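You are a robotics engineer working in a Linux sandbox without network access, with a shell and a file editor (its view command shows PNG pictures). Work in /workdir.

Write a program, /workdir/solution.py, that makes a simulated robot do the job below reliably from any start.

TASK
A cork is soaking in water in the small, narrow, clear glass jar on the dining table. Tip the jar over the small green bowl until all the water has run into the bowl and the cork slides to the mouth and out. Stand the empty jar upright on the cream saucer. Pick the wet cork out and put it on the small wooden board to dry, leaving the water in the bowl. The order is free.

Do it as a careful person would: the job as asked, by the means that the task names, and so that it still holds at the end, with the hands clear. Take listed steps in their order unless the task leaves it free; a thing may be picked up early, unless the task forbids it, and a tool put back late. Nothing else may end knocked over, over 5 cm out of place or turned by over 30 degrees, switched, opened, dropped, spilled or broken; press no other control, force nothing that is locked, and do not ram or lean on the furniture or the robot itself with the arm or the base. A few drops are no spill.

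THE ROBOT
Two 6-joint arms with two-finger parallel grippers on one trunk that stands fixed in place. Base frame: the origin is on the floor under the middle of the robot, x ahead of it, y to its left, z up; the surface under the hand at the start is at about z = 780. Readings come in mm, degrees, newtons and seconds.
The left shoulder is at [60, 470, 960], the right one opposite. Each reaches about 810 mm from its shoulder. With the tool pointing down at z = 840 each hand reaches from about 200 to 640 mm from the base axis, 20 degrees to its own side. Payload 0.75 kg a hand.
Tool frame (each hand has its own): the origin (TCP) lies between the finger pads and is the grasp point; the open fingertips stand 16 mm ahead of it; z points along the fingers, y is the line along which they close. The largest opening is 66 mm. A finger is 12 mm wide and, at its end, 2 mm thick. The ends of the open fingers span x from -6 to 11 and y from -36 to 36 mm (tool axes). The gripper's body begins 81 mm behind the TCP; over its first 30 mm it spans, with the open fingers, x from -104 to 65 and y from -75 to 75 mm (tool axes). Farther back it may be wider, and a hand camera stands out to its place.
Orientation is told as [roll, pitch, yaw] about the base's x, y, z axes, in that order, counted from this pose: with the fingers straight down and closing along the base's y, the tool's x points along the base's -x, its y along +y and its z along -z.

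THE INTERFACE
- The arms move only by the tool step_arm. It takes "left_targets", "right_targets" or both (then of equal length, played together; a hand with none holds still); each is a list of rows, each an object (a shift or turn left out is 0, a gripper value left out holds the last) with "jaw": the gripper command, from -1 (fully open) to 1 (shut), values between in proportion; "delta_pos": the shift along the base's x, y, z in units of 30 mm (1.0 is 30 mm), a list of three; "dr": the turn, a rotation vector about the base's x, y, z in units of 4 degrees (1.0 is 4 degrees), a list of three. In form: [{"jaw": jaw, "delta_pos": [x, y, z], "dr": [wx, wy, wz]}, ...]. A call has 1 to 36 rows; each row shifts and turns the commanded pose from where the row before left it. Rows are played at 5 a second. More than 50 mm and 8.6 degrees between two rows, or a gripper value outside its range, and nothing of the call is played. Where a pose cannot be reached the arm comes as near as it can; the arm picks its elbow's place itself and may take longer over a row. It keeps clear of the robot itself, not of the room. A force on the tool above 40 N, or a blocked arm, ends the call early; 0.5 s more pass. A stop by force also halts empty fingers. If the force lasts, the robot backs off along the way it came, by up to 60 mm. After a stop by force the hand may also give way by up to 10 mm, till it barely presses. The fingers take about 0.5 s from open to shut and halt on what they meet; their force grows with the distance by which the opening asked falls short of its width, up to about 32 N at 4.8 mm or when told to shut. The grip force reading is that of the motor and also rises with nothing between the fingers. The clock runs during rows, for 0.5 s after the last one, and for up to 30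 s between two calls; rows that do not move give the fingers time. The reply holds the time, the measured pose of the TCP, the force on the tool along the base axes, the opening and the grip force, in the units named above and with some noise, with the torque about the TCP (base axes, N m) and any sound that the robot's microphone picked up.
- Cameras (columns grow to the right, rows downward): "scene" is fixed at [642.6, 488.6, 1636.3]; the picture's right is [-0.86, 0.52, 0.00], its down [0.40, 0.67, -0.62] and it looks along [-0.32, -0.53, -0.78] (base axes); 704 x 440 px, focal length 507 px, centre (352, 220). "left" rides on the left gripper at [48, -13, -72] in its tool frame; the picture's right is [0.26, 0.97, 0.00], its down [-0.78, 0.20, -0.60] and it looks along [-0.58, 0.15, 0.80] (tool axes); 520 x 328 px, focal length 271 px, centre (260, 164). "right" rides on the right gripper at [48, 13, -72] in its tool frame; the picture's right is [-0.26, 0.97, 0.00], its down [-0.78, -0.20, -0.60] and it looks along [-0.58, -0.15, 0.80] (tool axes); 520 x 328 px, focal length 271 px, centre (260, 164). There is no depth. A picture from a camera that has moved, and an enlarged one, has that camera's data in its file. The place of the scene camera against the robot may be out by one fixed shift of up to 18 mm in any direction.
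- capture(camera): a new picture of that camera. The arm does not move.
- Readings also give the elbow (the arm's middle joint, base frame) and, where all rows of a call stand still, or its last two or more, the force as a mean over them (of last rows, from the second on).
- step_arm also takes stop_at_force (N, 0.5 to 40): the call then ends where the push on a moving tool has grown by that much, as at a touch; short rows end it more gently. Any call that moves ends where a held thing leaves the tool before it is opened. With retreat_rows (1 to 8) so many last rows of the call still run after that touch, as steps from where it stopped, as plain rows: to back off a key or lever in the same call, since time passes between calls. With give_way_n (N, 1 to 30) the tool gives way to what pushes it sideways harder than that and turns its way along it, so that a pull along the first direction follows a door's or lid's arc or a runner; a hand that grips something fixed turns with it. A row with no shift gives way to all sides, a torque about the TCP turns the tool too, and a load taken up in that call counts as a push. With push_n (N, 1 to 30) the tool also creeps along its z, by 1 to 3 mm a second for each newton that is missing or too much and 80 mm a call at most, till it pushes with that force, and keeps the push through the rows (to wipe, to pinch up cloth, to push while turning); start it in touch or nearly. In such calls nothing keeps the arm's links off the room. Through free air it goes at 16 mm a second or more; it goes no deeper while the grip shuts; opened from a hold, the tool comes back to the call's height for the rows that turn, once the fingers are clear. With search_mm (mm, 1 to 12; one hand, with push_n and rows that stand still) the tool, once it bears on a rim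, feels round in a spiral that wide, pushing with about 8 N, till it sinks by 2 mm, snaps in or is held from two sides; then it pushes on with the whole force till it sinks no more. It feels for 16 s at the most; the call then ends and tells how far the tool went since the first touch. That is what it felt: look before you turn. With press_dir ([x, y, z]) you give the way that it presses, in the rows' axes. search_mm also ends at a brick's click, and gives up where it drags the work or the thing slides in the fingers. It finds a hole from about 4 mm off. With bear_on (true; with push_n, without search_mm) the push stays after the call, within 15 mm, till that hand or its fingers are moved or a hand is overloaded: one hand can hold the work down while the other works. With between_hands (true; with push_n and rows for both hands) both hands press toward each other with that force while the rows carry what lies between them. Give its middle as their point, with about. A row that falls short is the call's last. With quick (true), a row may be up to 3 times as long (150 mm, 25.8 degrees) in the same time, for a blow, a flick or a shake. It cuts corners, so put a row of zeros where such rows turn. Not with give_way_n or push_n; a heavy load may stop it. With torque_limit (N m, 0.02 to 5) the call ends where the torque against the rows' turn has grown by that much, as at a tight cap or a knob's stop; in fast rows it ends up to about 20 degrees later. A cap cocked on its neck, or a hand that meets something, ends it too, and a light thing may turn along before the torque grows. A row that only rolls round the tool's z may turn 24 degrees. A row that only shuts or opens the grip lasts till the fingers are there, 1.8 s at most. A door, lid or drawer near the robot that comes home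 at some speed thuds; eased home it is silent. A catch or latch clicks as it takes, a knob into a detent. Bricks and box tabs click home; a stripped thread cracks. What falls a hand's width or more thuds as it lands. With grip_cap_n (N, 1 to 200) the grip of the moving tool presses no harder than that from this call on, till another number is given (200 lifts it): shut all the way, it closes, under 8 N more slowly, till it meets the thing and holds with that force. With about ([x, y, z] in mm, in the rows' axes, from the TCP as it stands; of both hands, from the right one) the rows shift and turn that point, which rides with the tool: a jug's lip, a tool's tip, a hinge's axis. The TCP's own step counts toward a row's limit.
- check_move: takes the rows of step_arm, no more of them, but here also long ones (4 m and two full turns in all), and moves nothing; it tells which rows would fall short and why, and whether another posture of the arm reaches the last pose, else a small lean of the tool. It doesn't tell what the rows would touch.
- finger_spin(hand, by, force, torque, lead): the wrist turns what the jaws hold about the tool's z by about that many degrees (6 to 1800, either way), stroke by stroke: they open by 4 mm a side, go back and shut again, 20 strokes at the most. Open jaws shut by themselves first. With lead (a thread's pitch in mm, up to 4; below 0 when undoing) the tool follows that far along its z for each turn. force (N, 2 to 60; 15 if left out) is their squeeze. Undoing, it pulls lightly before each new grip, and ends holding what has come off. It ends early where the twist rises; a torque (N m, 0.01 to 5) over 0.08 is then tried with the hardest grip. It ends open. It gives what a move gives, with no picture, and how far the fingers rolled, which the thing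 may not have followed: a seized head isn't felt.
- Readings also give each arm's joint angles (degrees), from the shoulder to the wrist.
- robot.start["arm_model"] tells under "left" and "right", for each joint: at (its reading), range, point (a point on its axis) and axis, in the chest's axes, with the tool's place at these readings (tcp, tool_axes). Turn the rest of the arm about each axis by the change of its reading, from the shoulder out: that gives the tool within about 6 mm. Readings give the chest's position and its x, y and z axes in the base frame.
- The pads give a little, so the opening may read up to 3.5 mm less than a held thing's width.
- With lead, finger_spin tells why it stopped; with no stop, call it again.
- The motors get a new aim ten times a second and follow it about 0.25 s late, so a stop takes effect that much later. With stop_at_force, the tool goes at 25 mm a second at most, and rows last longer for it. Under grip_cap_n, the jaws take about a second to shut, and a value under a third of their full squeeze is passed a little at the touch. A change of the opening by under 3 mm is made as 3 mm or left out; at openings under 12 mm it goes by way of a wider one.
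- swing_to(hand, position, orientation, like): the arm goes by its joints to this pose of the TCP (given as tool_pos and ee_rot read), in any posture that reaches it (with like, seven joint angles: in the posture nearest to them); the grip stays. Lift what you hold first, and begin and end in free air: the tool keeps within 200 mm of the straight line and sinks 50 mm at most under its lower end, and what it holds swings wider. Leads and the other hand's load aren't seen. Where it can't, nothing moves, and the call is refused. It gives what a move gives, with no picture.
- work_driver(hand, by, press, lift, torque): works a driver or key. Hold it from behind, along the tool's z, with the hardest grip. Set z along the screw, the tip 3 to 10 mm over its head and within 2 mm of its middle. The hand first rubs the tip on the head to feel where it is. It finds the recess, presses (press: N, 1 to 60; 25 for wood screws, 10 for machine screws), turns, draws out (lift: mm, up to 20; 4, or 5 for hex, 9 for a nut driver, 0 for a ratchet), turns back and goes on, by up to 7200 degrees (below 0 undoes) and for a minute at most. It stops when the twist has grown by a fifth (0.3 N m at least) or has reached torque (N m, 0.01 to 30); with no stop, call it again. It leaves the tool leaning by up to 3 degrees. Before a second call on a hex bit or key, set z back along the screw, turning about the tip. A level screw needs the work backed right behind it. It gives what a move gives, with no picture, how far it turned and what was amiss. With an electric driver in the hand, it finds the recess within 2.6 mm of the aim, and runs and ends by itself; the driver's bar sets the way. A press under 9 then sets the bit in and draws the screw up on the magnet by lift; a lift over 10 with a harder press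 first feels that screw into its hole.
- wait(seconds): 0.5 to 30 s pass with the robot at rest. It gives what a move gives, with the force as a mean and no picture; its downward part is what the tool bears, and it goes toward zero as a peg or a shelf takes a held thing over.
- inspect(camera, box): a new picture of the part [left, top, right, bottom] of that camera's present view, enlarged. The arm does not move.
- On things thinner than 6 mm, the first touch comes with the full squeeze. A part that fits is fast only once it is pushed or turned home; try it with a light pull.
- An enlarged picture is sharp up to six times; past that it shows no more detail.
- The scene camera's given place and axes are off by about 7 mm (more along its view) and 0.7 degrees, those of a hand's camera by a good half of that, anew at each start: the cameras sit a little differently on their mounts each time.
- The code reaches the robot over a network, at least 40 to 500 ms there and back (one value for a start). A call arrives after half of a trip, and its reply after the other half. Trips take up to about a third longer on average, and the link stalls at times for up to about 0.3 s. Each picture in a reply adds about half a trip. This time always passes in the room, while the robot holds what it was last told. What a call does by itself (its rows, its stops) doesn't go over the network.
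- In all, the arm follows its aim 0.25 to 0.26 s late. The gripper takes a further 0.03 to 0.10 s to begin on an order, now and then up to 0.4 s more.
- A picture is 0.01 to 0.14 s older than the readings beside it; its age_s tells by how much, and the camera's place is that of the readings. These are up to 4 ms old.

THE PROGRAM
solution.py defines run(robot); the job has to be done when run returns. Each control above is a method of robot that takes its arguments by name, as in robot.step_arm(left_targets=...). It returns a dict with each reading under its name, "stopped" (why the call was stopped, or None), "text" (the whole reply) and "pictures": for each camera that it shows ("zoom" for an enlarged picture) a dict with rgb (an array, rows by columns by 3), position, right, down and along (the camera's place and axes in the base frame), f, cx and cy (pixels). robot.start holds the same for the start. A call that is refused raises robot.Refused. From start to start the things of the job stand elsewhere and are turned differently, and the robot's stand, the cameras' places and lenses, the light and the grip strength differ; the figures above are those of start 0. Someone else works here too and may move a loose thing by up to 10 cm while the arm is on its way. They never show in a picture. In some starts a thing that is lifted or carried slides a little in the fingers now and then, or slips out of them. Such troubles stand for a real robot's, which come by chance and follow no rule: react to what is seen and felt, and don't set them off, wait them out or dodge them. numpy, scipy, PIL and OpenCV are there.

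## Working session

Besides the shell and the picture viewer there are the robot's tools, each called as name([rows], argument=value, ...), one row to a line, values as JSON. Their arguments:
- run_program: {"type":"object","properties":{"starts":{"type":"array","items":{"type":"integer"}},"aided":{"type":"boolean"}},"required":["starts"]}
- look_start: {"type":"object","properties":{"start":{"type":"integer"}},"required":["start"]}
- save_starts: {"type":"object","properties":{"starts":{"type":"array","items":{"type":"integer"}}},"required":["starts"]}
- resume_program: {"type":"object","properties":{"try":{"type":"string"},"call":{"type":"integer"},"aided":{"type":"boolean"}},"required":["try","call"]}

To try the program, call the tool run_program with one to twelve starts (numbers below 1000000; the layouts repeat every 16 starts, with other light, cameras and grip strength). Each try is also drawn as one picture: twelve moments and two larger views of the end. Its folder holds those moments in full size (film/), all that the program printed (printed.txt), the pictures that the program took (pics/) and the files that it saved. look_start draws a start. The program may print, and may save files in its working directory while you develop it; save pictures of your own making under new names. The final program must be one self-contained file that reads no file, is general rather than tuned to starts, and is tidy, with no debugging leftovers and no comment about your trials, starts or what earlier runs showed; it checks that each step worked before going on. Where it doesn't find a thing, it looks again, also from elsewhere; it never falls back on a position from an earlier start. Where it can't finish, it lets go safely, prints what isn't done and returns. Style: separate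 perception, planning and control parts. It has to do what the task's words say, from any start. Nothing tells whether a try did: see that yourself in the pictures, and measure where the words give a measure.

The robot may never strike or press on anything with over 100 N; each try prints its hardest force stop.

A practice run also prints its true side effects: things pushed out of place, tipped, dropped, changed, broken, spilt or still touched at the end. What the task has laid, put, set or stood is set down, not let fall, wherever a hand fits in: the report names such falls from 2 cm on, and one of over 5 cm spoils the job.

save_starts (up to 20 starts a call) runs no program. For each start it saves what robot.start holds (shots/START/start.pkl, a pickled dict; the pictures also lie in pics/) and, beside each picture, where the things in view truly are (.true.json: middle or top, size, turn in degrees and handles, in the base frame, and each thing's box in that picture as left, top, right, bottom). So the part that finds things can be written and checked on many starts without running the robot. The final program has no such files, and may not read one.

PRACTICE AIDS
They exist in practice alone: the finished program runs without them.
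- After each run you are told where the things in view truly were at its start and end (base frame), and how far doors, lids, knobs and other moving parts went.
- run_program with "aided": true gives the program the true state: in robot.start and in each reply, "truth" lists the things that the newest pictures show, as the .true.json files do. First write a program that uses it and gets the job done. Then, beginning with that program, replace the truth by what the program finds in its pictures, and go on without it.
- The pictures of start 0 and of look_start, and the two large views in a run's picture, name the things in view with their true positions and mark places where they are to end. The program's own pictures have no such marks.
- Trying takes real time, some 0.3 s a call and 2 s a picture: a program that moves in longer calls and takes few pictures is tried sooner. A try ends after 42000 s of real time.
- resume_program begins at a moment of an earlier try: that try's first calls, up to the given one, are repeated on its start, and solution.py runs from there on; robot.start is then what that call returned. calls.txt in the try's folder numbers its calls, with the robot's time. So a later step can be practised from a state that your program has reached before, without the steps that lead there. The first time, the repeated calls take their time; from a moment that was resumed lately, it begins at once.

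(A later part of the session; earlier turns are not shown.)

run_program(starts=[416,423,430,431,432,434,435,438], aided=true)

```text
start 416: the program ran to its end; ended at 468 s after 269 calls; force stops 0; side effects: none; picture: runs/017_start416/film.png
truly, at the start (base frame, mm): glass jar middle [470.0, 70.0, 828.0], turned -90.0 degrees; bowl middle [402.0, -70.0, 811.0], turned -136.0 degrees; saucer middle [470.0, 230.0, 789.0], turned -90.0 degrees; wooden board middle [470.0, -280.0, 791.0], turned -90.0 degrees
truly, at the end (base frame, mm): glass jar middle [473.0, 235.0, 833.0], turned -48.0 degrees; bowl middle [402.0, -70.0, 811.0], turned -136.0 degrees; saucer middle [470.0, 230.0, 789.0], turned -90.0 degrees; cork middle [404.0, -207.0, 812.0], turned 69.0 degrees; wooden board middle [470.0, -280.0, 791.0], turned -90.0 degrees
#19 Trouble: the left hand lost its hold.
#87 Trouble: the right hand lost its hold.
#117 Trouble: the cork could not be kept in sight.
#133 Trouble: the cork could not be kept in sight.
#168 Trouble: the right hand missed its grip.
#194 Trouble: the cork could not be kept in sight.
#228 Trouble: the right hand missed its grip.
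#264 Trouble: the right hand missed its grip.
#269 NOT DONE: put the cork on the board.

start 423: the program ran to its end; ended at 550 s after 291 calls; force stops 0; side effects: stopper on the floor; picture: runs/017_start423/film.png
truly, at the start (base frame, mm): glass jar middle [470.0, 20.0, 828.0], turned -90.0 degrees; bowl middle [400.0, -109.0, 812.0], turned -3.0 degrees; saucer middle [470.0, 180.0, 789.0], turned -90.0 degrees; wooden board middle [470.0, -330.0, 791.0], turned -90.0 degrees
truly, at the end (base frame, mm): glass jar middle [460.0, 181.0, 833.0], turned -85.0 degrees; bowl middle [400.0, -109.0, 811.0], turned -3.0 degrees; saucer middle [468.0, 181.0, 789.0], turned -90.0 degrees; wooden board middle [470.0, -330.0, 791.0], turned -90.0 degrees
#27 Trouble: the jar slid in the fingers.
#104 Trouble: the cork could not be kept in sight.
#141 Trouble: the cork was not found.
#153 Trouble: the cork could not be kept in sight.
#179 Trouble: the cork could not be kept in sight.
#215 Trouble: the cork could not be kept in sight.
#250 Trouble: the cork could not be kept in sight.
#287 Trouble: the cork could not be kept in sight.
#291 NOT DONE: put the cork on the board.

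start 430: the program ran to its end; ended at 184 s after 115 calls; force stops 0; side effects: none; picture: runs/017_start430/film.png
truly, at the start (base frame, mm): glass jar middle [470.0, 20.0, 828.0], turned -90.0 degrees; bowl middle [404.0, -142.0, 811.0], turned 74.0 degrees; saucer middle [470.0, 180.0, 789.0], turned -90.0 degrees; wooden board middle [470.0, -330.0, 791.0], turned -90.0 degrees
truly, at the end (base frame, mm): glass jar middle [465.0, 187.0, 833.0], turned -76.0 degrees; bowl middle [404.0, -142.0, 811.0], turned 74.0 degrees; saucer middle [472.0, 181.0, 789.0], turned -90.0 degrees; cork middle [469.0, -330.0, 812.0], turned 43.0 degrees; wooden board middle [470.0, -330.0, 791.0], turned -90.0 degrees
#67 Trouble: the right hand lost its hold.

start 431: the program ran to its end; ended at 232 s after 153 calls; force stops 0; side effects: none; picture: runs/017_start431/film.png
truly, at the start (base frame, mm): glass jar middle [520.0, 20.0, 828.0], turned -90.0 degrees; bowl middle [446.0, -130.0, 811.0], turned -119.0 degrees; saucer middle [520.0, 180.0, 789.0], turned -90.0 degrees; wooden board middle [520.0, -330.0, 791.0], turned -90.0 degrees
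truly, at the end (base frame, mm): glass jar middle [521.0, 178.0, 833.0], turned -79.0 degrees; bowl middle [446.0, -130.0, 811.0], turned -119.0 degrees; saucer middle [520.0, 180.0, 789.0], turned -90.0 degrees; cork middle [522.0, -325.0, 813.0], turned 97.0 degrees; wooden board middle [520.0, -330.0, 791.0], turned -90.0 degrees
#67 Trouble: the right hand lost its hold.
#88 Trouble: the cork could not be kept in sight.
#106 Trouble: the cork could not be kept in sight.

start 432: the program ran to its end; ended at 397 s after 221 calls; force stops 0; side effects: stopper was dropped, not set down; picture: runs/017_start432/film.png
truly, at the start (base frame, mm): glass jar middle [470.0, 70.0, 828.0], turned -90.0 degrees; bowl middle [402.0, -70.0, 811.0], turned -136.0 degrees; saucer middle [470.0, 230.0, 789.0], turned -90.0 degrees; wooden board middle [470.0, -280.0, 791.0], turned -90.0 degrees
truly, at the end (base frame, mm): glass jar middle [472.0, 234.0, 833.0], turned -77.0 degrees; bowl middle [402.0, -70.0, 811.0], turned -136.0 degrees; saucer middle [465.0, 232.0, 789.0], turned -90.0 degrees; cork middle [364.0, -314.0, 792.0], turned 102.0 degrees; wooden board middle [470.0, -280.0, 791.0], turned -90.0 degrees
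#66 Trouble: the right hand lost its hold.
#81 Trouble: the cork could not be kept in sight.
#109 Trouble: the cork could not be kept in sight.
#133 Trouble: the cork could not be kept in sight.
#175 Trouble: the cork could not be kept in sight.
#205 Trouble: the cork could not be kept in sight.
#218 Trouble: the cork could not be kept in sight.
#221 NOT DONE: put the cork on the board.

start 434: the program ran to its end; ended at 175 s after 117 calls; force stops 0; side effects: none; picture: runs/017_start434/film.png
truly, at the start (base frame, mm): glass jar middle [470.0, 120.0, 828.0], turned -90.0 degrees; bowl middle [434.0, -22.0, 812.0], turned -152.0 degrees; saucer middle [470.0, 280.0, 789.0], turned -90.0 degrees; wooden board middle [470.0, -230.0, 791.0], turned -90.0 degrees
truly, at the end (base frame, mm): glass jar middle [469.0, 284.0, 833.0], turned -73.0 degrees; bowl middle [434.0, -22.0, 811.0], turned -152.0 degrees; saucer middle [470.0, 280.0, 789.0], turned -90.0 degrees; cork middle [461.0, -228.0, 812.0], turned 155.0 degrees; wooden board middle [470.0, -230.0, 791.0], turned -90.0 degrees
#66 Trouble: the right hand lost its hold.

start 435: the program ran to its end; ended at 223 s after 138 calls; force stops 0; side effects: none; picture: runs/017_start435/film.png
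truly, at the start (base frame, mm): glass jar middle [470.0, 120.0, 828.0], turned -90.0 degrees; bowl middle [396.0, -33.0, 812.0], turned 0.0 degrees; saucer middle [470.0, 280.0, 789.0], turned -90.0 degrees; wooden board middle [470.0, -230.0, 791.0], turned -90.0 degrees
truly, at the end (base frame, mm): glass jar middle [473.0, 271.0, 833.0], turned 131.0 degrees; bowl middle [395.0, -34.0, 811.0], turned 0.0 degrees; saucer middle [471.0, 280.0, 789.0], turned -90.0 degrees; cork middle [476.0, -229.0, 812.0], turned -158.0 degrees; wooden board middle [470.0, -230.0, 791.0], turned -90.0 degrees
#22 Trouble: the left hand lost its hold.
#93 Trouble: the right hand lost its hold.

start 438: the program ran to its end; ended at 260 s after 150 calls; force stops 0; side effects: none; picture: runs/017_start438/film.png
truly, at the start (base frame, mm): glass jar middle [420.0, 70.0, 828.0], turned -90.0 degrees; bowl middle [404.0, -85.0, 812.0], turned -167.0 degrees; saucer middle [420.0, 230.0, 789.0], turned -90.0 degrees; wooden board middle [420.0, -280.0, 791.0], turned -90.0 degrees
truly, at the end (base frame, mm): glass jar middle [418.0, 231.0, 833.0], turned -77.0 degrees; bowl middle [404.0, -85.0, 811.0], turned -167.0 degrees; saucer middle [420.0, 230.0, 789.0], turned -90.0 degrees; cork middle [423.0, -284.0, 812.0], turned 105.0 degrees; wooden board middle [420.0, -280.0, 791.0], turned -90.0 degrees
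#25 Trouble: the jar slid in the fingers.
#89 Trouble: the right hand lost its hold.
#104 Trouble: the cork could not be kept in sight.
```

```bash
cd /workdir/runs; for s in 416 423 430 431 432 434 435 438; do echo == $s; grep -A14 "FORCED SLIDE" 017_start$s/log.txt | grep -E "find jar|true glass|jaw|Trouble" | cut -c1-150; done
```

```text
== 416
#13 jaw 60.2 0.2 [469.2, 78.6, 846.5]
      true glass jar [470.  68. 829.] tilt 0 yaw -91.0
#15 jaw 47.7 31.0 [469.0, 77.1, 876.4]
      true glass jar [468.  66. 829.] tilt 0 yaw -91.0
#17   find jar 0.39 b0 [470.5  74.  814.6] yaw -11 lean [-1.9  0.7] moved [1.8 0.8 2.6] 0.08s
#17   find jar 0.73 b0 [472.3  70.4 779.9] yaw -4 lean [-2.1 -0.7] moved [ 3.6 -2.9 -2.1] 0.08s
      true glass jar [441.  76. 828.] tilt 0 yaw -66.0
#19 jaw 0.0 24.5 [397.7, 76.2, 903.7]
== 423
#14 jaw 60.1 0.0 [469.9, 3.6, 849.8]
#16 jaw 47.5 33.0 [468.6, 3.2, 875.8]
#18   find jar 0.31 b0 [468.3  -0.2 813.7] yaw 9 lean [-0.8 -1.4] moved [-0.4 -1.7  1.6] 0.08s
#18   find jar 0.95 b0 [469.9   0.2 781.3] yaw -5 lean [ 1.1 -1.3] moved [ 1.2 -1.3 -0.8] 0.06s
      true glass jar [468.  16. 831.] tilt 1 yaw -92.0
      true glass jar [468.  15. 829.] tilt 1 yaw -92.0
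== 430
#14 jaw 60.2 0.1 [467.4, 13.0, 841.8]
#16 jaw 45.9 21.0 [468.5, 13.7, 869.0]
#18   find jar 0.26 b0 [461.9  16.  805.1] yaw 12 lean [-0.4 -1.1] moved [-6.2  4.   1.1] 0.08s
#18   find jar 0.55 b0 [464.5  17.2 771.2] yaw -7 lean [-0.  -1.7] moved [-3.6  5.2 -2.9] 0.08s
      true glass jar [400.   5. 863.] tilt 1 yaw -102.0
      true glass jar [403.  -9. 866.] tilt 2 yaw -103.0
      true glass jar [ 465. -140.  913.] tilt 110 yaw 32.0
== 431
#14 jaw 59.9 0.0 [515.2, 19.2, 848.7]
      true glass jar [519.  16. 829.] tilt 0 yaw -91.0
#16 jaw 47.2 32.9 [512.4, 17.9, 869.9]
      true glass jar [517.  17. 833.] tilt 1 yaw -91.0
#18   find jar 0.35 b0 [513.8  16.1 806.4] yaw 12 lean [-0.4 -0.9] moved [ 4.6 -2.5 -1. ] 0.08s
#18   find jar 0.51 b0 [513.5  16.1 778.3] yaw 1 lean [ 0.2 -0.1] moved [ 4.3 -2.5  0.8] 0.07s
      true glass jar [444.  -4. 863.] tilt 1 yaw -104.0
== 432
#14 jaw 60.1 0.2 [468.9, 80.4, 845.1]
#16 jaw 47.5 32.9 [470.3, 80.3, 873.2]
#18   find jar 0.31 b0 [468.   81.3 807.8] yaw 10 lean [-0.9  0.5] moved [-0.6  0.4 -0.1] 0.06s
#18   find jar 0.69 b0 [469.5  81.4 775.5] yaw -1 lean [-0.3 -0.1] moved [ 0.9  0.5 -2.4] 0.05s
      true glass jar [393.  68. 857.] tilt 1 yaw -103.0
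      true glass jar [465. -70. 918.] tilt 109 yaw 45.0
#21 jaw 47.2 32.0 [425.1, -61.2, 906.8]
== 434
#13 jaw 60.5 0.0 [465.8, 117.8, 845.0]
#15 jaw 47.8 21.6 [465.5, 117.5, 865.1]
      true glass jar [468. 120. 837.] tilt 1 yaw -90.0
#17   find jar 0.42 b0 [464.6 117.  808.5] yaw -10 lean [ 1.4 -0. ] moved [ 1.7 -0.1  0.6] 0.06s
#17   find jar 0.54 b0 [464.8 117.1 778.5] yaw 6 lean [-0.6  0.1] moved [ 2.  -0.   0.6] 0.05s
      true glass jar [427. 112. 868.] tilt 2 yaw -100.0
      true glass jar [412. 112. 864.] tilt 1 yaw -101.0
== 435
#13 jaw 59.8 0.0 [468.0, 120.2, 845.3]
#15 jaw 47.7 32.7 [469.2, 121.1, 875.1]
      true glass jar [470. 118. 830.] tilt 2 yaw -89.0
#17   find jar 0.31 b0 [470.8 114.6 809.3] yaw -24 lean [ 0.3 -1.9] moved [ 3.2 -6.1 -0.4] 0.07s
#17   find jar 0.72 b0 [467.3 120.2 778.3] yaw -0 lean [ 3.  -0.3] moved [-0.4 -0.5 -1.4] 0.07s
      true glass jar [386.  93. 855.] tilt 1 yaw -106.0
      true glass jar [388.  78. 855.] tilt 1 yaw -107.0
== 438
      true glass jar [420.  68. 828.] tilt 0 yaw -90.0
#13 jaw 60.1 0.1 [417.9, 62.9, 844.8]
#15 jaw 47.9 29.4 [416.6, 60.4, 873.8]
#17   find jar 0.41 b0 [413.1  60.8 811.8] yaw -9 lean [-0.3  3.1] moved [-5.9 -1.5  2.1] 0.06s
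#17   find jar 0.89 b0 [421.3  59.7 780.6] yaw 1 lean [ 0.1 -2.2] moved [ 2.3 -2.6  0.9] 0.05s
      true glass jar [420.  66. 828.] tilt 1 yaw -91.0
```

```bash
cd /workdir/runs; for s in 416 423 432; do echo == $s; grep -A400 "FORCED DROP" 017_start$s/log.txt | grep -E "find cork|find board|true|FORCED|Trouble|jaw" | cut -c1-130 | head -62; done
```

```text
== 416
FORCED DROP at row 9 of 15
      true cork [ 404. -206.  878.] tilt 91 yaw 69.0
#84 jaw 21.4 13.8 [412.2, -208.8, 888.4]
      true cork [ 404. -207.  812.] tilt 91 yaw 69.0
#85 jaw 33.6 0.2 [412.0, -210.1, 888.6]
#86 jaw 0.0 17.0 [411.6, -210.1, 888.9]
#87 jaw 0.0 17.2 [411.7, -210.1, 889.1]
Trouble: the right hand lost its hold.
#88 jaw 40.0 0.1 [411.8, -210.3, 889.4]
#90 jaw 65.9 0.0 [414.2, -210.1, 958.9]
#92   find board 0.75 b0 [ 479.  -284.8  778.2] yaw 94 lean [2.5 0.7] moved [-0.3  0.  -2.8] 0.21s
#93   find cork 0.27 b0 [ 425.9 -250.3  801. ] yaw 64 lean [ 0. -0.] moved [-53.2  34.5   0. ] 0.72s
#98   find cork 0.09 b0 [443.7 -43.6 786. ] yaw 318 lean [-0. -0.] moved [36.1 30.8 -0. ] 0.66s
#100   find cork 0.08 b0 [446.6 -42.7 786. ] yaw 126 lean [-0. -0.] moved [39.  31.7 -0. ] 0.69s
#103   find cork 0.41 b1 [ 348.2 -244.9  781. ] yaw -0 lean [-0.  0.] moved [-63.5 -34.8  -0. ] 1.29s
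#105   find cork 0.13 b0 [ 608.1 -181.4  781. ] yaw 47 lean [-0.  0.] moved [106.4  28.7   0. ] 1.15s
#107   find cork 0.42 b0 [ 406.8 -166.1  781. ] yaw 46 lean [ 0. -0.] moved [-49.9 -33.9  -0. ] 1.15s
#109   find cork 0.40 b0 [ 404.6 -160.1  781. ] yaw 229 lean [-0.  0.] moved [ 37.9 -27.9   0. ] 1.13s
#111   find cork 0.38 b0 [ 396.  -161.2  781. ] yaw 49 lean [-0. -0.] moved [74.3 48.9 -0. ] 1.18s
#113   find cork 0.42 b0 [ 412.6 -211.   781. ] yaw 346 lean [ 0. -0.] moved [45.9 77.  -0. ] 2.06s
#115   find cork 0.49 b0 [ 386.2 -294.2  781. ] yaw 273 lean [-0.  0.] moved [-70.5  -6.2  -0. ] 1.63s
#117   find cork 0.28 b0 [ 380.7 -280.2  781. ] yaw 145 lean [0. 0.] moved [-5.5 14.1  0. ] 0.36s
Trouble: the cork could not be kept in sight.
#120   find board 0.75 b0 [ 483.2 -291.5  780.6] yaw 94 lean [0.3 0. ] moved [ 4.1 -6.8 -0.4] 0.20s
#121   find cork 0.39 b2 [ 527.5 -249.3  801. ] yaw 10 lean [-0. -0.] moved [44.4 42.3  0. ] 0.49s
#126   find cork 0.12 b0 [442.1 -43.  785.5] yaw 320 lean [ 0. -0.] moved [34.6 31.6 -0.5] 0.70s
#128   find cork 0.09 b1 [412.6 -43.7 786. ] yaw -1 lean [-0. -0.] moved [ 5.1 30.9 -0. ] 0.91s
#131   find cork 0.46 b0 [ 394.  -173.9  781. ] yaw 48 lean [0. 0.] moved [-17.7  36.2  -0. ] 1.89s
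#133   find cork 0.43 b0 [ 389.2 -164.3  781. ] yaw 229 lean [-0.  0.] moved [-4.8  9.6  0. ] 0.35s
Trouble: the cork could not be kept in sight.
#137   find board 0.75 b0 [ 469.3 -284.3  778.5] yaw 95 lean [3.2 2.5] moved [-13.8   7.2  -2.5] 0.28s
#138   find cork 0.28 b0 [ 426.4 -249.1  801. ] yaw 70 lean [0. 0.] moved [-43.   35.2   0. ] 0.86s
#143   find cork 0.10 b2 [383.5 -39.4 785.9] yaw 217 lean [ 0. -0.] moved [-24.   34.9  -0.1] 0.78s
#145   find cork 0.08 b1 [413.3 -43.8 785.8] yaw 7 lean [0. 0.] moved [ 5.7 30.5 -0.2] 0.77s
#148   find cork 0.40 b0 [ 395.8 -172.3  781. ] yaw 227 lean [-0.  0.] moved [-15.9  37.8   0. ] 2.06s
#150   find cork 0.17 b0 [ 597.8 -297.2  781. ] yaw 313 lean [0. 0.] moved [ 96.1 -87.1   0. ] 1.82s
#152   find cork 0.44 b0 [ 405.9 -167.4  781. ] yaw 226 lean [ 0. -0.] moved [-50.8 -35.3  -0. ] 1.33s
#154   find cork 0.46 b0 [ 404.4 -160.3  781. ] yaw 229 lean [-0.  0.] moved [ 37.7 -28.1   0. ] 1.89s
#156   find cork 0.46 b0 [ 391.9 -163.7  781. ] yaw 228 lean [-0.  0.] moved [-12.5  -3.5   0. ] 0.38s
#157 jaw 41.6 0.1 [390.3, -173.0, 881.7]
#159   find cork 0.51 b0 [ 383.4 -159.   781. ] yaw 254 lean [-0.  0.] moved [-8.5  4.7 -0. ] 0.25s
#165 jaw 28.8 0.0 [382.2, -158.4, 809.4]
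#168 jaw 0.0 20.6 [381.2, -159.4, 800.5]
Trouble: the right hand missed its grip.
#169 jaw 40.0 0.1 [381.1, -159.6, 800.3]
#172 jaw 65.9 0.1 [383.9, -157.4, 954.0]
#174   find board 0.71 b0 [ 471.3 -293.7  780. ] yaw 94 lean [-0.   0.9] moved [ 2.  -9.3 -1. ] 0.20s
#175   find cork 0.48 b0 [ 412.  -266.6  801. ] yaw 96 lean [-0. -0.] moved [-59.3  27.1  -0. ] 0.83s
#180   find cork 0.11 b0 [443.4 -42.9 785.6] yaw 132 lean [ 0. -0.] moved [35.5 31.6 -0.4] 0.53s
#182   find cork 0.08 b1 [414.7 -44.1 785.9] yaw 2 lean [0. 0.] moved [ 6.8 30.4 -0.1] 0.90s
#185   find cork 0.42 b0 [ 395.3 -172.   781. ] yaw 48 lean [-0.  0.] moved [-16.4  38.1   0. ] 1.42s
#187   find cork 0.16 b0 [ 596.4 -298.   781. ] yaw 131 lean [0. 0.] moved [ 94.7 -87.9   0. ] 1.33s
#189   find cork 0.45 b0 [ 406.1 -167.2  781. ] yaw 228 lean [ 0. -0.] moved [-50.6 -35.1   0. ] 1.74s
#191   find cork 0.45 b0 [ 390.9 -165.2  781. ] yaw 228 lean [ 0. -0.] moved [-15.2   2.   -0. ] 0.24s
#192 jaw 40.0 0.0 [391.5, -182.6, 881.7]
#194   find cork 0.44 b0 [ 380.7 -164.4  781. ] yaw 256 lean [ 0. -0.] moved [-10.2   0.8   0. ] 0.25s
Trouble: the cork could not be kept in sight.
#197 jaw 65.9 0.1 [393.7, -163.0, 952.5]
#199   find board 0.75 b0 [ 463.8 -287.9  789.8] yaw 6 lean [2.2 0.7] moved [-7.5  5.7  8.8] 0.42s
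#200   find cork 0.45 b0 [ 410.3 -268.   801. ] yaw 276 lean [-0. -0.] moved [-53.5  20.    0. ] 0.78s
#205   find cork 0.11 b2 [428.6 -39.1 785.8] yaw 316 lean [ 0. -0.] moved [21.  35.  -0.2] 0.79s
#207   find cork 0.08 b2 [421.2 -43.8 786.2] yaw 189 lean [-0.  0.] moved [13.6 30.4  0.2] 0.97s
== 423
== 432
FORCED DROP at row 13 of 18
      true cork [ 386. -259.  892.] tilt 132 yaw 11.0
#63 jaw 21.4 12.7 [397.9, -262.0, 903.0]
      true cork [ 364. -314.  792.] tilt 90 yaw 102.0
#64 jaw 33.4 0.2 [397.7, -262.5, 903.1]
#65 jaw 0.0 13.6 [397.1, -263.1, 903.3]
#66 jaw 0.0 13.9 [397.0, -263.2, 903.4]
Trouble: the right hand lost its hold.
#67 jaw 39.9 0.0 [397.0, -263.3, 903.5]
#69 jaw 65.9 0.1 [399.3, -262.6, 959.7]
#71   find board 0.75 b0 [ 473.2 -292.3  790.8] yaw 6 lean [0.4 1.5] moved [ 5.9 -3.2  9.8] 0.20s
#72   find cork 0.53 b2 [ 523.4 -244.   801. ] yaw -6 lean [-0. -0.] moved [50.2 48.3  0. ] 0.55s
#77   find cork 0.05 b0 [387.8 -32.  786.2] yaw 35 lean [-0. -0.] moved [-18.8  42.7   0.2] 0.59s
#79   find cork 0.04 b0 [391.7 -30.4 786.1] yaw 313 lean [0. 0.] moved [-14.9  44.3   0.1] 0.60s
#81   find cork 0.46 b2 [ 536.3 -233.1  801. ] yaw -1 lean [-0.  0.] moved [12.9 10.9  0. ] 0.32s
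Trouble: the cork could not be kept in sight.
#84   find board 0.84 b0 [ 455.4 -292.5  792.2] yaw 5 lean [1.3 2. ] moved [-17.8  -0.1  11.2] 0.34s
#85   find cork 0.46 b0 [ 408.  -254.4  801. ] yaw 275 lean [-0. -0.] moved [-47.3  38.1   0. ] 0.52s
#90   find cork 0.05 b2 [386.  -36.2 786.1] yaw 217 lean [-0.  0.] moved [-20.6  38.5   0.1] 0.53s
#92   find cork 0.04 b0 [392.  -29.3 786. ] yaw 317 lean [0. 0.] moved [-14.6  45.4   0. ] 0.57s
#95   find cork 0.32 b1 [ 304.5 -239.5  781. ] yaw 9 lean [0. 0.] moved [-92.5  23.7  -0. ] 1.49s
#97   find cork 0.34 b0 [ 483.2 -375.3  781. ] yaw 224 lean [ 0. -0.] moved [  -3.8 -112.1   -0. ] 1.21s
#99   find cork 0.40 b1 [ 376.4 -255.9  781. ] yaw -6 lean [ 0. -0.] moved [-65.6 -70.7   0. ] 1.72s
#101   find cork 0.37 b0 [ 288.1 -193.3  781. ] yaw 130 lean [-0. -0.] moved [-63.9  -8.    0. ] 1.27s
#103   find cork 0.39 b0 [ 281.9 -200.1  781. ] yaw 294 lean [-0. -0.] moved [-25.1  63.1   0. ] 1.93s
#105   find cork 0.26 b1 [ 278.1 -235.9  781. ] yaw -4 lean [-0.  0.] moved [-73.9 105.2   0. ] 1.36s
#107   find cork 0.50 b0 [ 357.6 -313.4  781. ] yaw 199 lean [0. 0.] moved [-84.4  27.7  -0. ] 1.26s
#109   find cork 0.33 b0 [ 360.8 -286.9  781. ] yaw 113 lean [0. 0.] moved [ 3.3 26.5  0. ] 0.23s
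Trouble: the cork could not be kept in sight.
#112   find board 0.87 b0 [ 465.5 -279.4  777.4] yaw 96 lean [3.5 2.9] moved [10.2 13.  -3.6] 0.29s
#113   find cork 0.45 b0 [ 406.4 -252.5  801. ] yaw 276 lean [-0. -0.] moved [-59.1  26.9   0. ] 0.54s
#118   find cork 0.07 b2 [386.6 -36.1 786.1] yaw 218 lean [-0.  0.] moved [-19.9  38.6   0.1] 0.50s
#120   find cork 0.04 b1 [392.7 -69.4 786. ] yaw 0 lean [-0. -0.] moved [-13.8   5.2  -0. ] 0.67s
#123   find cork 0.37 b0 [ 316.1 -239.8  781. ] yaw 146 lean [-0.  0.] moved [-80.9  23.4   0. ] 1.26s
#125   find cork 0.31 b0 [ 496.9 -389.4  781. ] yaw 25 lean [ 0. -0.] moved [   9.9 -126.2    0. ] 1.39s
#127   find cork 0.39 b1 [ 376.7 -256.5  781. ] yaw 5 lean [-0.  0.] moved [-65.3 -71.3  -0. ] 1.13s
#129   find cork 0.34 b0 [ 287.1 -195.4  781. ] yaw 312 lean [-0. -0.] moved [-64.9 -10.1  -0. ] 1.18s
#131   find cork 0.47 b0 [ 285.4 -197.1  781. ] yaw 281 lean [ 0. -0.] moved [-21.6  66.1  -0. ] 1.27s
#133   find cork 0.31 b1 [ 286.9 -209.5  781. ] yaw -13 lean [-0. -0.] moved [  1.5 -12.5  -0. ] 0.24s
Trouble: the cork could not be kept in sight.
#137   find board 0.87 b0 [ 466.3 -280.5  778.4] yaw 96 lean [3.3 3.2] moved [ 0.8 -1.1 -2.6] 0.23s
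#138   find cork 0.45 b0 [ 408.4 -250.6  801. ] yaw 276 lean [0. 0.] moved [-57.9  29.9  -0. ] 0.86s
#143   find cork 0.05 b0 [389.2 -30.8 786. ] yaw 35 lean [-0.  0.] moved [-17.5  44.2   0. ] 0.72s
#145   find cork 0.06 b0 [391.3 -28.  786. ] yaw 190 lean [-0.  0.] moved [-15.5  47.    0. ] 0.73s
#148   find cork 0.34 b0 [ 389.3 -314.8  781. ] yaw 264 lean [ 0. -0.] moved [ -7.7 -51.6  -0. ] 2.06s
#150   find cork 0.33 b0 [ 482.6 -375.2  781. ] yaw 223 lean [ 0. -0.] moved [  -4.4 -112.    -0. ] 1.73s
#152   find cork 0.40 b1 [ 376.6 -256.4  781. ] yaw -4 lean [0. 0.] moved [-65.4 -71.1   0. ] 1.12s
#154   find cork 0.36 b1 [ 299.9 -197.2  781. ] yaw -17 lean [0. 0.] moved [-52.1 -12.   -0. ] 1.88s
#156   find cork 0.39 b1 [ 279.  -215.5  781. ] yaw -0 lean [-0. -0.] moved [-28.   47.7  -0. ] 1.92s
#158   find cork 0.28 b0 [ 281.2 -234.1  781. ] yaw 94 lean [-0.  0.] moved [-70.8 107.1   0. ] 1.90s
#160   find cork 0.34 b1 [ 372.3 -307.7  781. ] yaw -2 lean [0. 0.] moved [-69.7  33.5   0. ] 1.59s
#162   find cork 0.08 b1 [ 539. -359.  781.] yaw 3 lean [-0.  0.] moved [-78.  -95.8  -0. ] 1.71s
#164   find cork 0.04 b0 [ 571.  -189.6  781. ] yaw 60 lean [-0.  0.] moved [  64.  -116.9    0. ] 2.15s
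#166   find cork 0.41 b1 [ 307.9 -176.6  781. ] yaw 0 lean [0. 0.] moved [  20.9 -103.9   -0. ] 1.41s
#168   find cork 0.28 b0 [ 332.  -576.1  781. ] yaw 309 lean [0. 0.] moved [  45.  -122.4    0. ] 1.52s
#170   find cork 0.52 b1 [ 592.2 -522.6  781. ] yaw 4 lean [-0.  0.] moved [ 85.2 -68.9  -0. ] 2.22s
#172   find cork 0.49 b1 [ 607.5 -526.7  781. ] yaw -3 lean [ 0. -0.] moved [15.3 -4.1  0. ] 0.34s
#173 jaw 39.1 0.0 [568.1, -515.2, 894.7]
#175   find cork 0.30 b1 [ 623.7 -548.1  781. ] yaw -16 lean [0. 0.] moved [ 16.2 -21.3  -0. ] 0.15s
Trouble: the cork could not be kept in sight.
#178 jaw 65.9 0.1 [594.1, -527.3, 952.3]
#180   find board 0.80 b0 [ 459.6 -293.8  793.8] yaw 5 lean [0.7 1.1] moved [ -6.7 -13.3  12.8] 0.30s
```

```bash
cd /workdir/runs; cut -c1-175 017_start423/log.txt | sed -n 1,135p
```

```text
      true glass jar [470.0, 20.0, 828.0]
      true bowl [400.0, -109.0, 812.0]
      true saucer [470.0, 180.0, 789.0]
      true wooden board [470.0, -330.0, 791.0]
#0   find bowl 0.69 b0 [ 373.9 -122.5  781. ] yaw 58 lean [0. 0.] moved [  73.9 -122.5    0. ] 0.52s
#0   find bread bowl 0.92 b0 [782.6 -90.8 781. ] yaw 0 lean [0. 0.] moved [408.7  31.7  -0. ] 0.10s
#0   find saucer 1.00 b0 [445.4 173.6 781. ] yaw -0 lean [0. 0.] moved [145.4 173.6   0. ] 0.21s
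#0   find board 0.63 b0 [ 443.6 -344.   781. ] yaw 91 lean [0. 0.] moved [ 143.6 -344.     0. ] 1.11s
#1 r t=5.5 n=10 [ 412.2 -395.3 1041. ] err [ 1.   0.5 -2.2] dq [-0.5  0.9 -0.7  0.9  0.9 -0.4] way -++0-- F [-6.2, -0.2, -0.6] w 65.9
#3 l t=10.4 n=1 [ 373.9 -122.5  996. ] err [ 0.5  0.4 -1.3] dq [-0.   0.4 -0.9  1.1 -1.2 -1.1] way +++-++ F [2.4, -2.6, 6.4] w 65.9
#4   find bowl 0.83 b0 [ 408.8 -135.2  783.9] yaw -6 lean [ 0. -0.] moved [ 34.9 -12.8   2.9] 0.15s
#5 l t=13.4 n=6 [ 444.5   12.8 1026. ] err [-2.8  1.7 -1.3] dq [ 0.1 -0.6  1.1 -0.5  0.6  0.7] way --+-++ F [10.1, -16.7, -0.4] w 65.9
      true cork [470.  20. 808.] tilt 36 yaw -92.0
#6   find jar 1.00 b0 [483.   -3.7 781.8] yaw -4 lean [ 1.7 -0.6] moved [ 38.5 -16.5   0.8] 0.19s
#7 l t=16.1 n=4 [483.   -3.7 951.8] err [ 0.2 -3.1  1.1] dq [ 0.2  0.4 -0.8  0.5 -0.3 -0.5] way -+--++ F [-9.5, 12.9, 2.6] w 65.9
#8   find jar 0.86 b0 [479.9   0.2 783.1] yaw -3 lean [ 1.1 -1.4] moved [-3.1  3.8  1.3] 0.31s
#9 l t=18.4 n=2 [479.9   0.2 908.1] err [ 1.2 -0.7 -1.7] dq [-0.1  0.4 -0.3  0.3  0.2 -0.3] way -++-++ F [0.9, -3.7, 4.7] w 65.9
#10   find jar 0.78 b0 [473.4   2.  782.7] yaw 4 lean [-0.7  1.2] moved [-6.5  1.8 -0.5] 0.33s
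#11 l t=20.6 n=1 [473.4   2.  903.4] err [ 1.2  0.6 -2.1] dq [-0.1  0.3 -0.2  0.7 -0.  -0.7] way +-+-++ F [11.3, -14.3, -7.1] w 65.9
#12 l t=22.8 n=6 [473.4   2.  847.7] err [-2.4  1.3  3.5] dq [ 0.  -0.9  1.1 -1.7  0.2  1.8] way +++-++ F [1.6, -2.7, 4.5] w 65.9
      true glass jar [468.  16. 829.] tilt 2 yaw -91.0
      true cork [468.  17. 808.] tilt 37 yaw -102.0
#13 jaw 47.2 33.3 [470.1, 3.6, 850.2]
FORCED SLIDE
#14 jaw 60.1 0.0 [469.9, 3.6, 849.8]
#15 l t=27.4 n=2 [469.9   3.6 875.2] err [-1.1 -0.1 -0.5] dq [-0.  -0.1  0.3 -0.7  0.3  0.4] way +--++- F [0.6, 0.2, -6.4] w 60.1
#16 jaw 47.5 33.0 [468.6, 3.2, 875.8]
      true cork [468.  16. 810.] tilt 37 yaw -102.0
#17 l t=30.1 n=1 [468.6   3.2 880.2] err [ 0.  -0.1 -3.2] dq [ 0.   0.4 -0.  -0.5 -0.   0.8] way +--++- F [3.9, -5.1, -2.2] w 47.5
#18   find jar 0.31 b0 [468.3  -0.2 813.7] yaw 9 lean [-0.8 -1.4] moved [-0.4 -1.7  1.6] 0.08s
#18   find jar 0.95 b0 [469.9   0.2 781.3] yaw -5 lean [ 1.1 -1.3] moved [ 1.2 -1.3 -0.8] 0.06s
#19 l t=32.0 n=2 [468.6   3.2 876.2] err [-0.5  1.4  1.1] dq [-0.  -0.3  0.4 -0.  -0.1  0.3] way +++-++ F [2.4, -3.6, 2.5] w 47.5
      true glass jar [468.  16. 831.] tilt 1 yaw -92.0
#20 l t=33.4 n=2 [468.6   3.2 872.2] err [-0.3  0.5  5.1] dq [-0.  -0.7  0.3  0.5  0.1 -0.6] way ++--++ F [-5.0, 5.3, 4.4] w 47.5
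      true glass jar [468.  15. 829.] tilt 1 yaw -92.0
      true cork [469.  15. 808.] tilt 37 yaw -103.0
#21 l t=34.8 n=2 [468.6   3.2 868.2] err [ 0.  -0.2  7. ] dq [ 0.  -0.8  0.1  0.5  0.  -0.6] way ++--++ F [-5.3, 4.7, 4.9] w 47.5
#22 l t=36.2 n=2 [468.6   3.2 864.2] err [ 0.5 -0.7 10.9] dq [-0.  -1.1  0.2  0.1  0.1 -0.1] way ++--++ F [0.9, -1.1, 4.8] w 47.5
      true glass jar [470.  13. 829.] tilt 1 yaw -92.0
      true cork [470.  13. 808.] tilt 36 yaw -103.0
#23 l t=37.6 n=2 [468.6   3.2 860.2] err [ 0.7 -1.2 14.6] dq [-0.  -1.5  0.1  0.5  0.1 -0.7] way ++--++ F [-2.1, 3.1, 6.7] w 47.5
      true glass jar [466.  16. 831.] tilt 1 yaw -92.0
      true cork [467.  17. 810.] tilt 38 yaw -103.0
#24 l t=38.8 n=1 [468.6   3.2 874.8] err [-1.3  0.7  2.7] dq [-0.  -0.6  0.4  0.2  0.2 -0.1] way +--+-- F [4.8, -7.4, -10.6] w 47.5
      true glass jar [466.  18. 828.] tilt 0 yaw -93.0
      true cork [466.  18. 808.] tilt 38 yaw -105.0
#25 jaw 65.9 0.1 [467.9, 3.6, 881.2]
#26 l t=42.3 n=5 [435.7  21.8 921.8] err [-2.   2.1  4.9] dq [ 0.1 -0.9  0.8 -0.6 -0.1  0.7] way +-++-- F [9.5, -12.9, -6.8] w 65.9
#27 l t=43.7 n=2 [433.7  23.9 951. ] err [-2.1 -0.3  3.3] dq [ 0.1 -0.6  0.1  1.2  0.2 -1.1] way +--+-- F [0.7, -0.4, -7.8] w 65.9
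Trouble: the jar slid in the fingers.
#28 l t=45.1 n=2 [431.6  23.6 976. ] err [ 0.3 -0.8 -0.7] dq [-0.   0.2 -0.1 -0.4  0.2  0.4] way +--+-- F [-0.2, -0.5, -8.2] w 65.9
#29 l t=46.9 n=3 [ 467.3    3.9 1026. ] err [ 1.2  3.1 -2.5] dq [-0.2 -0.1  0.5 -0.5 -0.1  0.4] way -+-+-- F [-9.3, 13.8, -2.5] w 65.9
#30   find jar 0.96 b0 [482.4  -7.1 776. ] yaw -3 lean [ 1.1 -0.7] moved [ 15.1 -11.   -5. ] 0.17s
#31 l t=49.3 n=3 [482.4  -7.1 946. ] err [ 2.  -0.7 -0.6] dq [-0.1  0.5 -0.8  0.9 -0.4 -0.9] way -++-++ F [-2.0, 3.0, 4.4] w 65.9
#32   find jar 0.96 b0 [475.5  -7.5 773.2] yaw 1 lean [-1.2  0.6] moved [-6.9 -0.4 -2.8] 0.32s
#33 l t=51.4 n=2 [475.5  -7.5 898.2] err [-0.8  0.6  3.5] dq [ 0.1 -0.5  0.3 -0.4 -0.2  0.7] way +++-++ F [2.0, -1.9, 5.4] w 65.9
#34   find jar 0.76 b0 [471.6  -3.1 773.2] yaw 2 lean [ 0.2 -0. ] moved [-4.   4.3 -0. ] 0.24s
#35 l t=53.2 n=1 [471.6  -3.1 898.7] err [-0.2 -0.1 -3.4] dq [ 0.   0.4 -0.3  1.1 -0.2 -1. ] way +-+-++ F [10.3, -15.1, -6.8] w 65.9
#36 l t=55.5 n=7 [471.6  -3.1 838.2] err [-2.5 -1.1  1.3] dq [ 0.1 -0.4  0.6 -1.8  0.6  1.5] way +++-++ F [0.0, -1.8, 4.4] w 65.9
      true glass jar [461.  11. 828.] tilt 0 yaw -96.0
      true cork [461.  11. 808.] tilt 37 yaw -110.0
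#37 jaw 46.4 33.3 [468.9, -3.9, 838.5]
      true glass jar [459.  11. 853.] tilt 1 yaw -97.0
      true cork [458.  11. 832.] tilt 38 yaw -111.0
#38 l t=58.4 n=2 [468.9  -3.9 868.5] err [-2.1 -1.7 -4.1] dq [ 0.   0.3  0.1 -0.2  0.7 -0.1] way +--++- F [0.6, -2.4, -7.9] w 46.4
#39   find jar 0.50 b0 [461.1  -4.  800. ] yaw -1 lean [ 0.6 -2.5] moved [-5.9  3.1  0.6] 0.08s
#39   find jar 0.48 b0 [460.3  -4.1 770. ] yaw 14 lean [ 0.8 -1.3] moved [-6.7  3.   0.6] 0.08s
      true glass jar [404.  12. 891.] tilt 1 yaw -106.0
      true cork [404.  12. 871.] tilt 37 yaw -120.0
#40 l t=61.1 n=5 [408.9  -3.2 901. ] err [0.6 0.5 0.7] dq [ 0.1 -0.  -0.   0.2 -0.4 -0.2] way +-+-++ F [8.7, -12.3, -10.0] w 46.4
#41   find bowl 0.99 b0 [ 390.1 -123.   782. ] yaw 54 lean [ 0.  -0.1] moved [-18.7  12.3  -1.9] 0.12s
      true glass jar [388.  23. 892.] tilt 1 yaw -108.0
      true cork [388.  23. 871.] tilt 37 yaw -122.0
#42 l t=63.1 n=2 [392.1   9.  901. ] err [ 0.2  1.2 -0.2] dq [-0.2 -0.2  0.5 -2.7  0.4  2.7] way +-+-++ F [9.2, -13.8, -8.2] w 46.4
#43   find bowl 0.85 b0 [ 384.8 -119.   778.6] yaw 109 lean [-0. -0.] moved [-5.2  3.9 -3.4] 0.11s
      true glass jar [ 417. -105.  928.] tilt 115 yaw 46.0
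      true cork [ 419. -101.  919.] tilt 115 yaw -53.0
#44 jaw 46.4 32.6 [404.9, -119.0, 905.5]
   TEXT None ['heard: thud, thud, thud, thud']
      true glass jar [ 390. -115.  955.] tilt 142 yaw 37.0
      true cork [ 390. -182.   20.] tilt 0 yaw -58.0
#45 l t=76.1 n=53 [ 388.3 -121.5  923.1] err [-0.3 -0.4  1. ] dq [ 0.2 -0.1 -0.3  1.5  0.3 -1. ] way +++--- F [1.2, -2.2, 4.5] w 46.4
      true glass jar [383.  28. 897.] tilt 1 yaw -108.0
#46 l t=83.8 n=30 [387.4  12.9 907. ] err [ 0.4  1.  -0.9] dq [-0.   0.   0.1  0.1 -0.1 -0.3] way --+-++ F [5.5, -9.6, -8.7] w 46.4
      true glass jar [470. 174. 891.] tilt 1 yaw -84.0
#47 l t=87.0 n=11 [480.3 160.9 896. ] err [-0.3 -1.9  4.6] dq [ 0.1 -0.5  0.1 -1.1  0.2  0.9] way --++-+ F [6.9, -7.1, -6.9] w 46.4
#48   find saucer 0.72 b0 [466.  163.6 775. ] yaw 9 lean [1.2 0.3] moved [-14.3   2.7  -6. ] 0.06s
#49   share cork_field 0.044
      true glass jar [457. 180. 886.] tilt 1 yaw -86.0
#50 l t=89.2 n=1 [466.  163.6 896. ] err [ 1.2  1.6 -1.4] dq [-0.2  0.2  0.  -0.3 -0.2  0.4] way +-+--+ F [11.4, -10.9, -9.3] w 46.1
#51   find saucer 0.85 b0 [468.8 165.5 773.6] yaw 4 lean [ 2.  -0.9] moved [ 2.8  2.  -7.4] 0.04s
      true glass jar [457. 178. 874.] tilt 1 yaw -86.0
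#52 l t=90.8 n=1 [468.8 165.5 883.6] err [-1.6 -1.4 -0.2] dq [ 0.3 -0.   0.   0.3 -0.  -0.4] way -++--+ F [1.7, -2.5, 4.3] w 46.1
#53   find saucer 0.68 b0 [469.2 167.5 773. ] yaw 3 lean [ 2.1 -1.2] moved [ 0.4  2.  -0.6] 0.04s
      true glass jar [460. 181. 872.] tilt 2 yaw -86.0
#54 l t=92.4 n=1 [469.2 167.5 880.4] err [ 1.2 -0.   0.6] dq [-0.2 -0.  -0.1 -0.4  0.4  0.1] way -++--+ F [0.9, -2.5, 4.0] w 46.1
      true glass jar [460. 180. 853.] tilt 2 yaw -86.0
#55 l t=94.0 n=3 [469.2 167.5 861. ] err [0.8 0.7 0.2] dq [-0.2 -0.  -0.1  0.1  0.2 -0. ] way +++--+ F [2.8, -1.5, 4.9] w 46.1
      true glass jar [460. 180. 849.] tilt 2 yaw -86.0
#56 l t=95.4 n=2 [469.2 167.5 857. ] err [0.4 0.6 0.3] dq [-0.1 -0.1 -0.1  0.4  0.3 -0.4] way +++--+ F [2.0, 0.5, 5.4] w 46.1
      true glass jar [460. 179. 845.] tilt 2 yaw -86.0
#57 l t=96.7 n=2 [469.2 167.5 853. ] err [-0.   0.3 -0.6] dq [-0.1  0.   0.  -0.2  0.1  0.3] way +++--+ F [2.2, -2.0, 4.5] w 46.1
      true glass jar [460. 179. 841.] tilt 2 yaw -86.0
#58 l t=98.1 n=2 [469.2 167.5 849. ] err [-0.2  0.4 -0.2] dq [-0.1 -0.   0.1 -0.1  0.1  0.2] way +++--+ F [3.0, -1.8, 5.6] w 46.1
      true glass jar [459. 179. 837.] tilt 2 yaw -86.0
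#59 l t=99.5 n=2 [469.2 167.5 845. ] err [-0.2  0.9 -0.4] dq [-0.1 -0.1  0.1 -0.1  0.2  0.1] way +++--+ F [0.8, 0.3, 4.4] w 46.1
      true glass jar [460. 179. 834.] tilt 2 yaw -86.0
#60 l t=100.8 n=2 [469.2 167.5 841. ] err [ 0.7 -0.   0.3] dq [-0.1 -0.  -0.2  0.7  0.3 -0.8] way ++---+ F [-7.2, 6.1, 6.3] w 46.1
#61 l t=102.2 n=2 [469.2 167.5 837. ] err [0.9 0.1 4.3] dq [-0.1 -0.5 -0.   0.4  0.1 -0.5] way +++--+ F [3.0, -0.4, 5.2] w 46.1
      true saucer [468. 181. 789.] tilt 0 yaw -90.0
#62 l t=103.5 n=2 [469.2 167.5 833. ] err [ 1.6 -0.1  6.9] dq [-0.  -0.8 -0.   0.6 -0.  -0.8] way +++--+ F [-1.2, 2.5, 9.1] w 46.1
#63 l t=104.7 n=1 [469.2 167.5 839.9] err [ 0.1  1.3 -0.1] dq [ 0.1 -0.  -0.1  1.4 -0.1 -1.4] way +-+++- F [6.8, -4.6, -9.4] w 46.1
      true glass jar [460. 181. 833.] tilt 0 yaw -85.0
#64 jaw 65.9 0.0 [469.3, 168.4, 840.8]
#65 l t=108.4 n=5 [433.8 178.5 881.5] err [ 1.9 -0.5  3.7] dq [-0.1 -0.3 -0.3  0.5 -0.1 -0.4] way +-+++- F [8.9, -8.7, -8.5] w 65.9
#66 l t=110.6 n=5 [435.7 178.  951. ] err [-1.4 -0.6 -0.9] dq [ 0.4  0.1  0.1 -0.3 -0.6  0.3] way +--++- F [-0.5, -0.6, -8.0] w 65.9
#67   find saucer 1.00 b0 [472.4 164.8 778.4] yaw -0 lean [ 3.2 -2.1] moved [ 3.2 -2.7 -2.6] 0.03s
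#67   find jar 0.69 b0 [459.1 163.  773.3] yaw -1 lean [2.8 0.7] moved [-10.1  -4.5  -4.8] 0.08s
#68 l t=112.6 n=3 [434.3 177.4 996. ] err [-2.1  0.7  2. ] dq [ 0.1 -0.6  0.3  0.8  0.1 -0.7] way +--+-- F [0.7, -0.4, -8.2] w 65.9
#69 l t=115.2 n=8 [ 490.5  378.4 1046. ] err [1.8 4.  1.2] dq [-0.7 -0.  -0.  -0.2  0.4 -0.2] way ---+-- F [0.8, -1.0, -8.5] w 65.9
#70 r t=116.7 n=3 [ 428.3 -370.3  971. ] err [ 0.  -1.7  2.6] dq [-0.4 -0.3 -0.2  0.2  0.3 -0.5] way +++--+ F [2.2, -0.7, 7.5] w 65.9
#71   find board 0.78 b0 [ 469.8 -333.5  781.2] yaw 88 lean [-0.3 -0. ] moved [-8.6 23.3  0.2] 0.18s
#72   find cork 0.10 b1 [ 431.7 -396.2  801. ] yaw 6 lean [ 0. -0.] moved [-38.2 -62.8   0. ] 0.54s
#73 r t=121.4 n=9 [ 349.5 -157.2  971. ] err [-0.4  0.3 -2.7] dq [ 0.1  0.   0.5 -0.1 -0.6  0.3] way ++--+- F [-10.8, -14.2, -4.6] w 65.9
#74   find bowl 0.85 b0 [ 401.8 -109.5  780.7] yaw -9 lean [-0.1 -0.1] moved [17.   9.5 -0.3] 0.08s
#75 r t=123.7 n=3 [ 384.  -128.4  905.7] err [-5.4 -3.   1.8] dq [ 0.3 -1.2  1.6 -0.1 -0.4 -0.2] way -+-+-- F [-12.6, -11.9, -0.5] w 65.9
#76   find bowl 0.62 b0 [ 401.7 -106.5  778.2] yaw 44 lean [ 0. -0.] moved [-0.1  3.  -2.5] 0.08s
#77   find cork 0.06 b0 [369.3 -73.9 786. ] yaw 215 lean [-0. -0.] moved [-32.4  32.6  -0. ] 0.87s
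#78 r t=129.5 n=11 [ 378.3 -101.   906. ] err [ 1.   1.6 -3.3] dq [ 0.5  0.4  0.  -1.3 -0.7  0.8] way ++-+++ F [-11.2, -14.6, -0.6] w 65.9
#79   find cork 0.04 b1 [ 389.7 -115.8  786. ] yaw 0 lean [-0.  0.] moved [-12.   -9.3  -0. ] 0.78s
#80 r t=132.0 n=2 [379.3 -99.4 931. ] err [-0.8  0.4 -3.1] dq [ 0.1  0.1  0.4  0.1 -0.5  0.2] way +--++- F [-0.8, -0.6, -9.2] w 65.9
#81 r t=135.3 n=11 [ 363.4 -147.3  981. ] err [2.9 2.9 4.8] dq [-0.6  0.7 -2.   1.2  1.4 -0.3] way --+++- F [12.8, 14.3, 1.8] w 65.9
#82   find cork 0.13 b0 [ 377.2 -211.9  781. ] yaw 38 lean [ 0. -0.] moved [ -24.5 -105.4   -0. ] 2.10s
#83 r t=139.8 n=3 [ 448.9 -142.6  981. ] err [-1.5 -1.1 -0.9] dq [-0.  -0.5  1.1  0.1 -0.6 -0.4] way -+--++ F [-18.4, -15.2, -7.0] w 65.9
#84   find cork 0.02 b0 [ 500.9 -236.1  781. ] yaw 89 lean [0. 0.] moved [   9.2 -129.6    0. ] 1.93s
```

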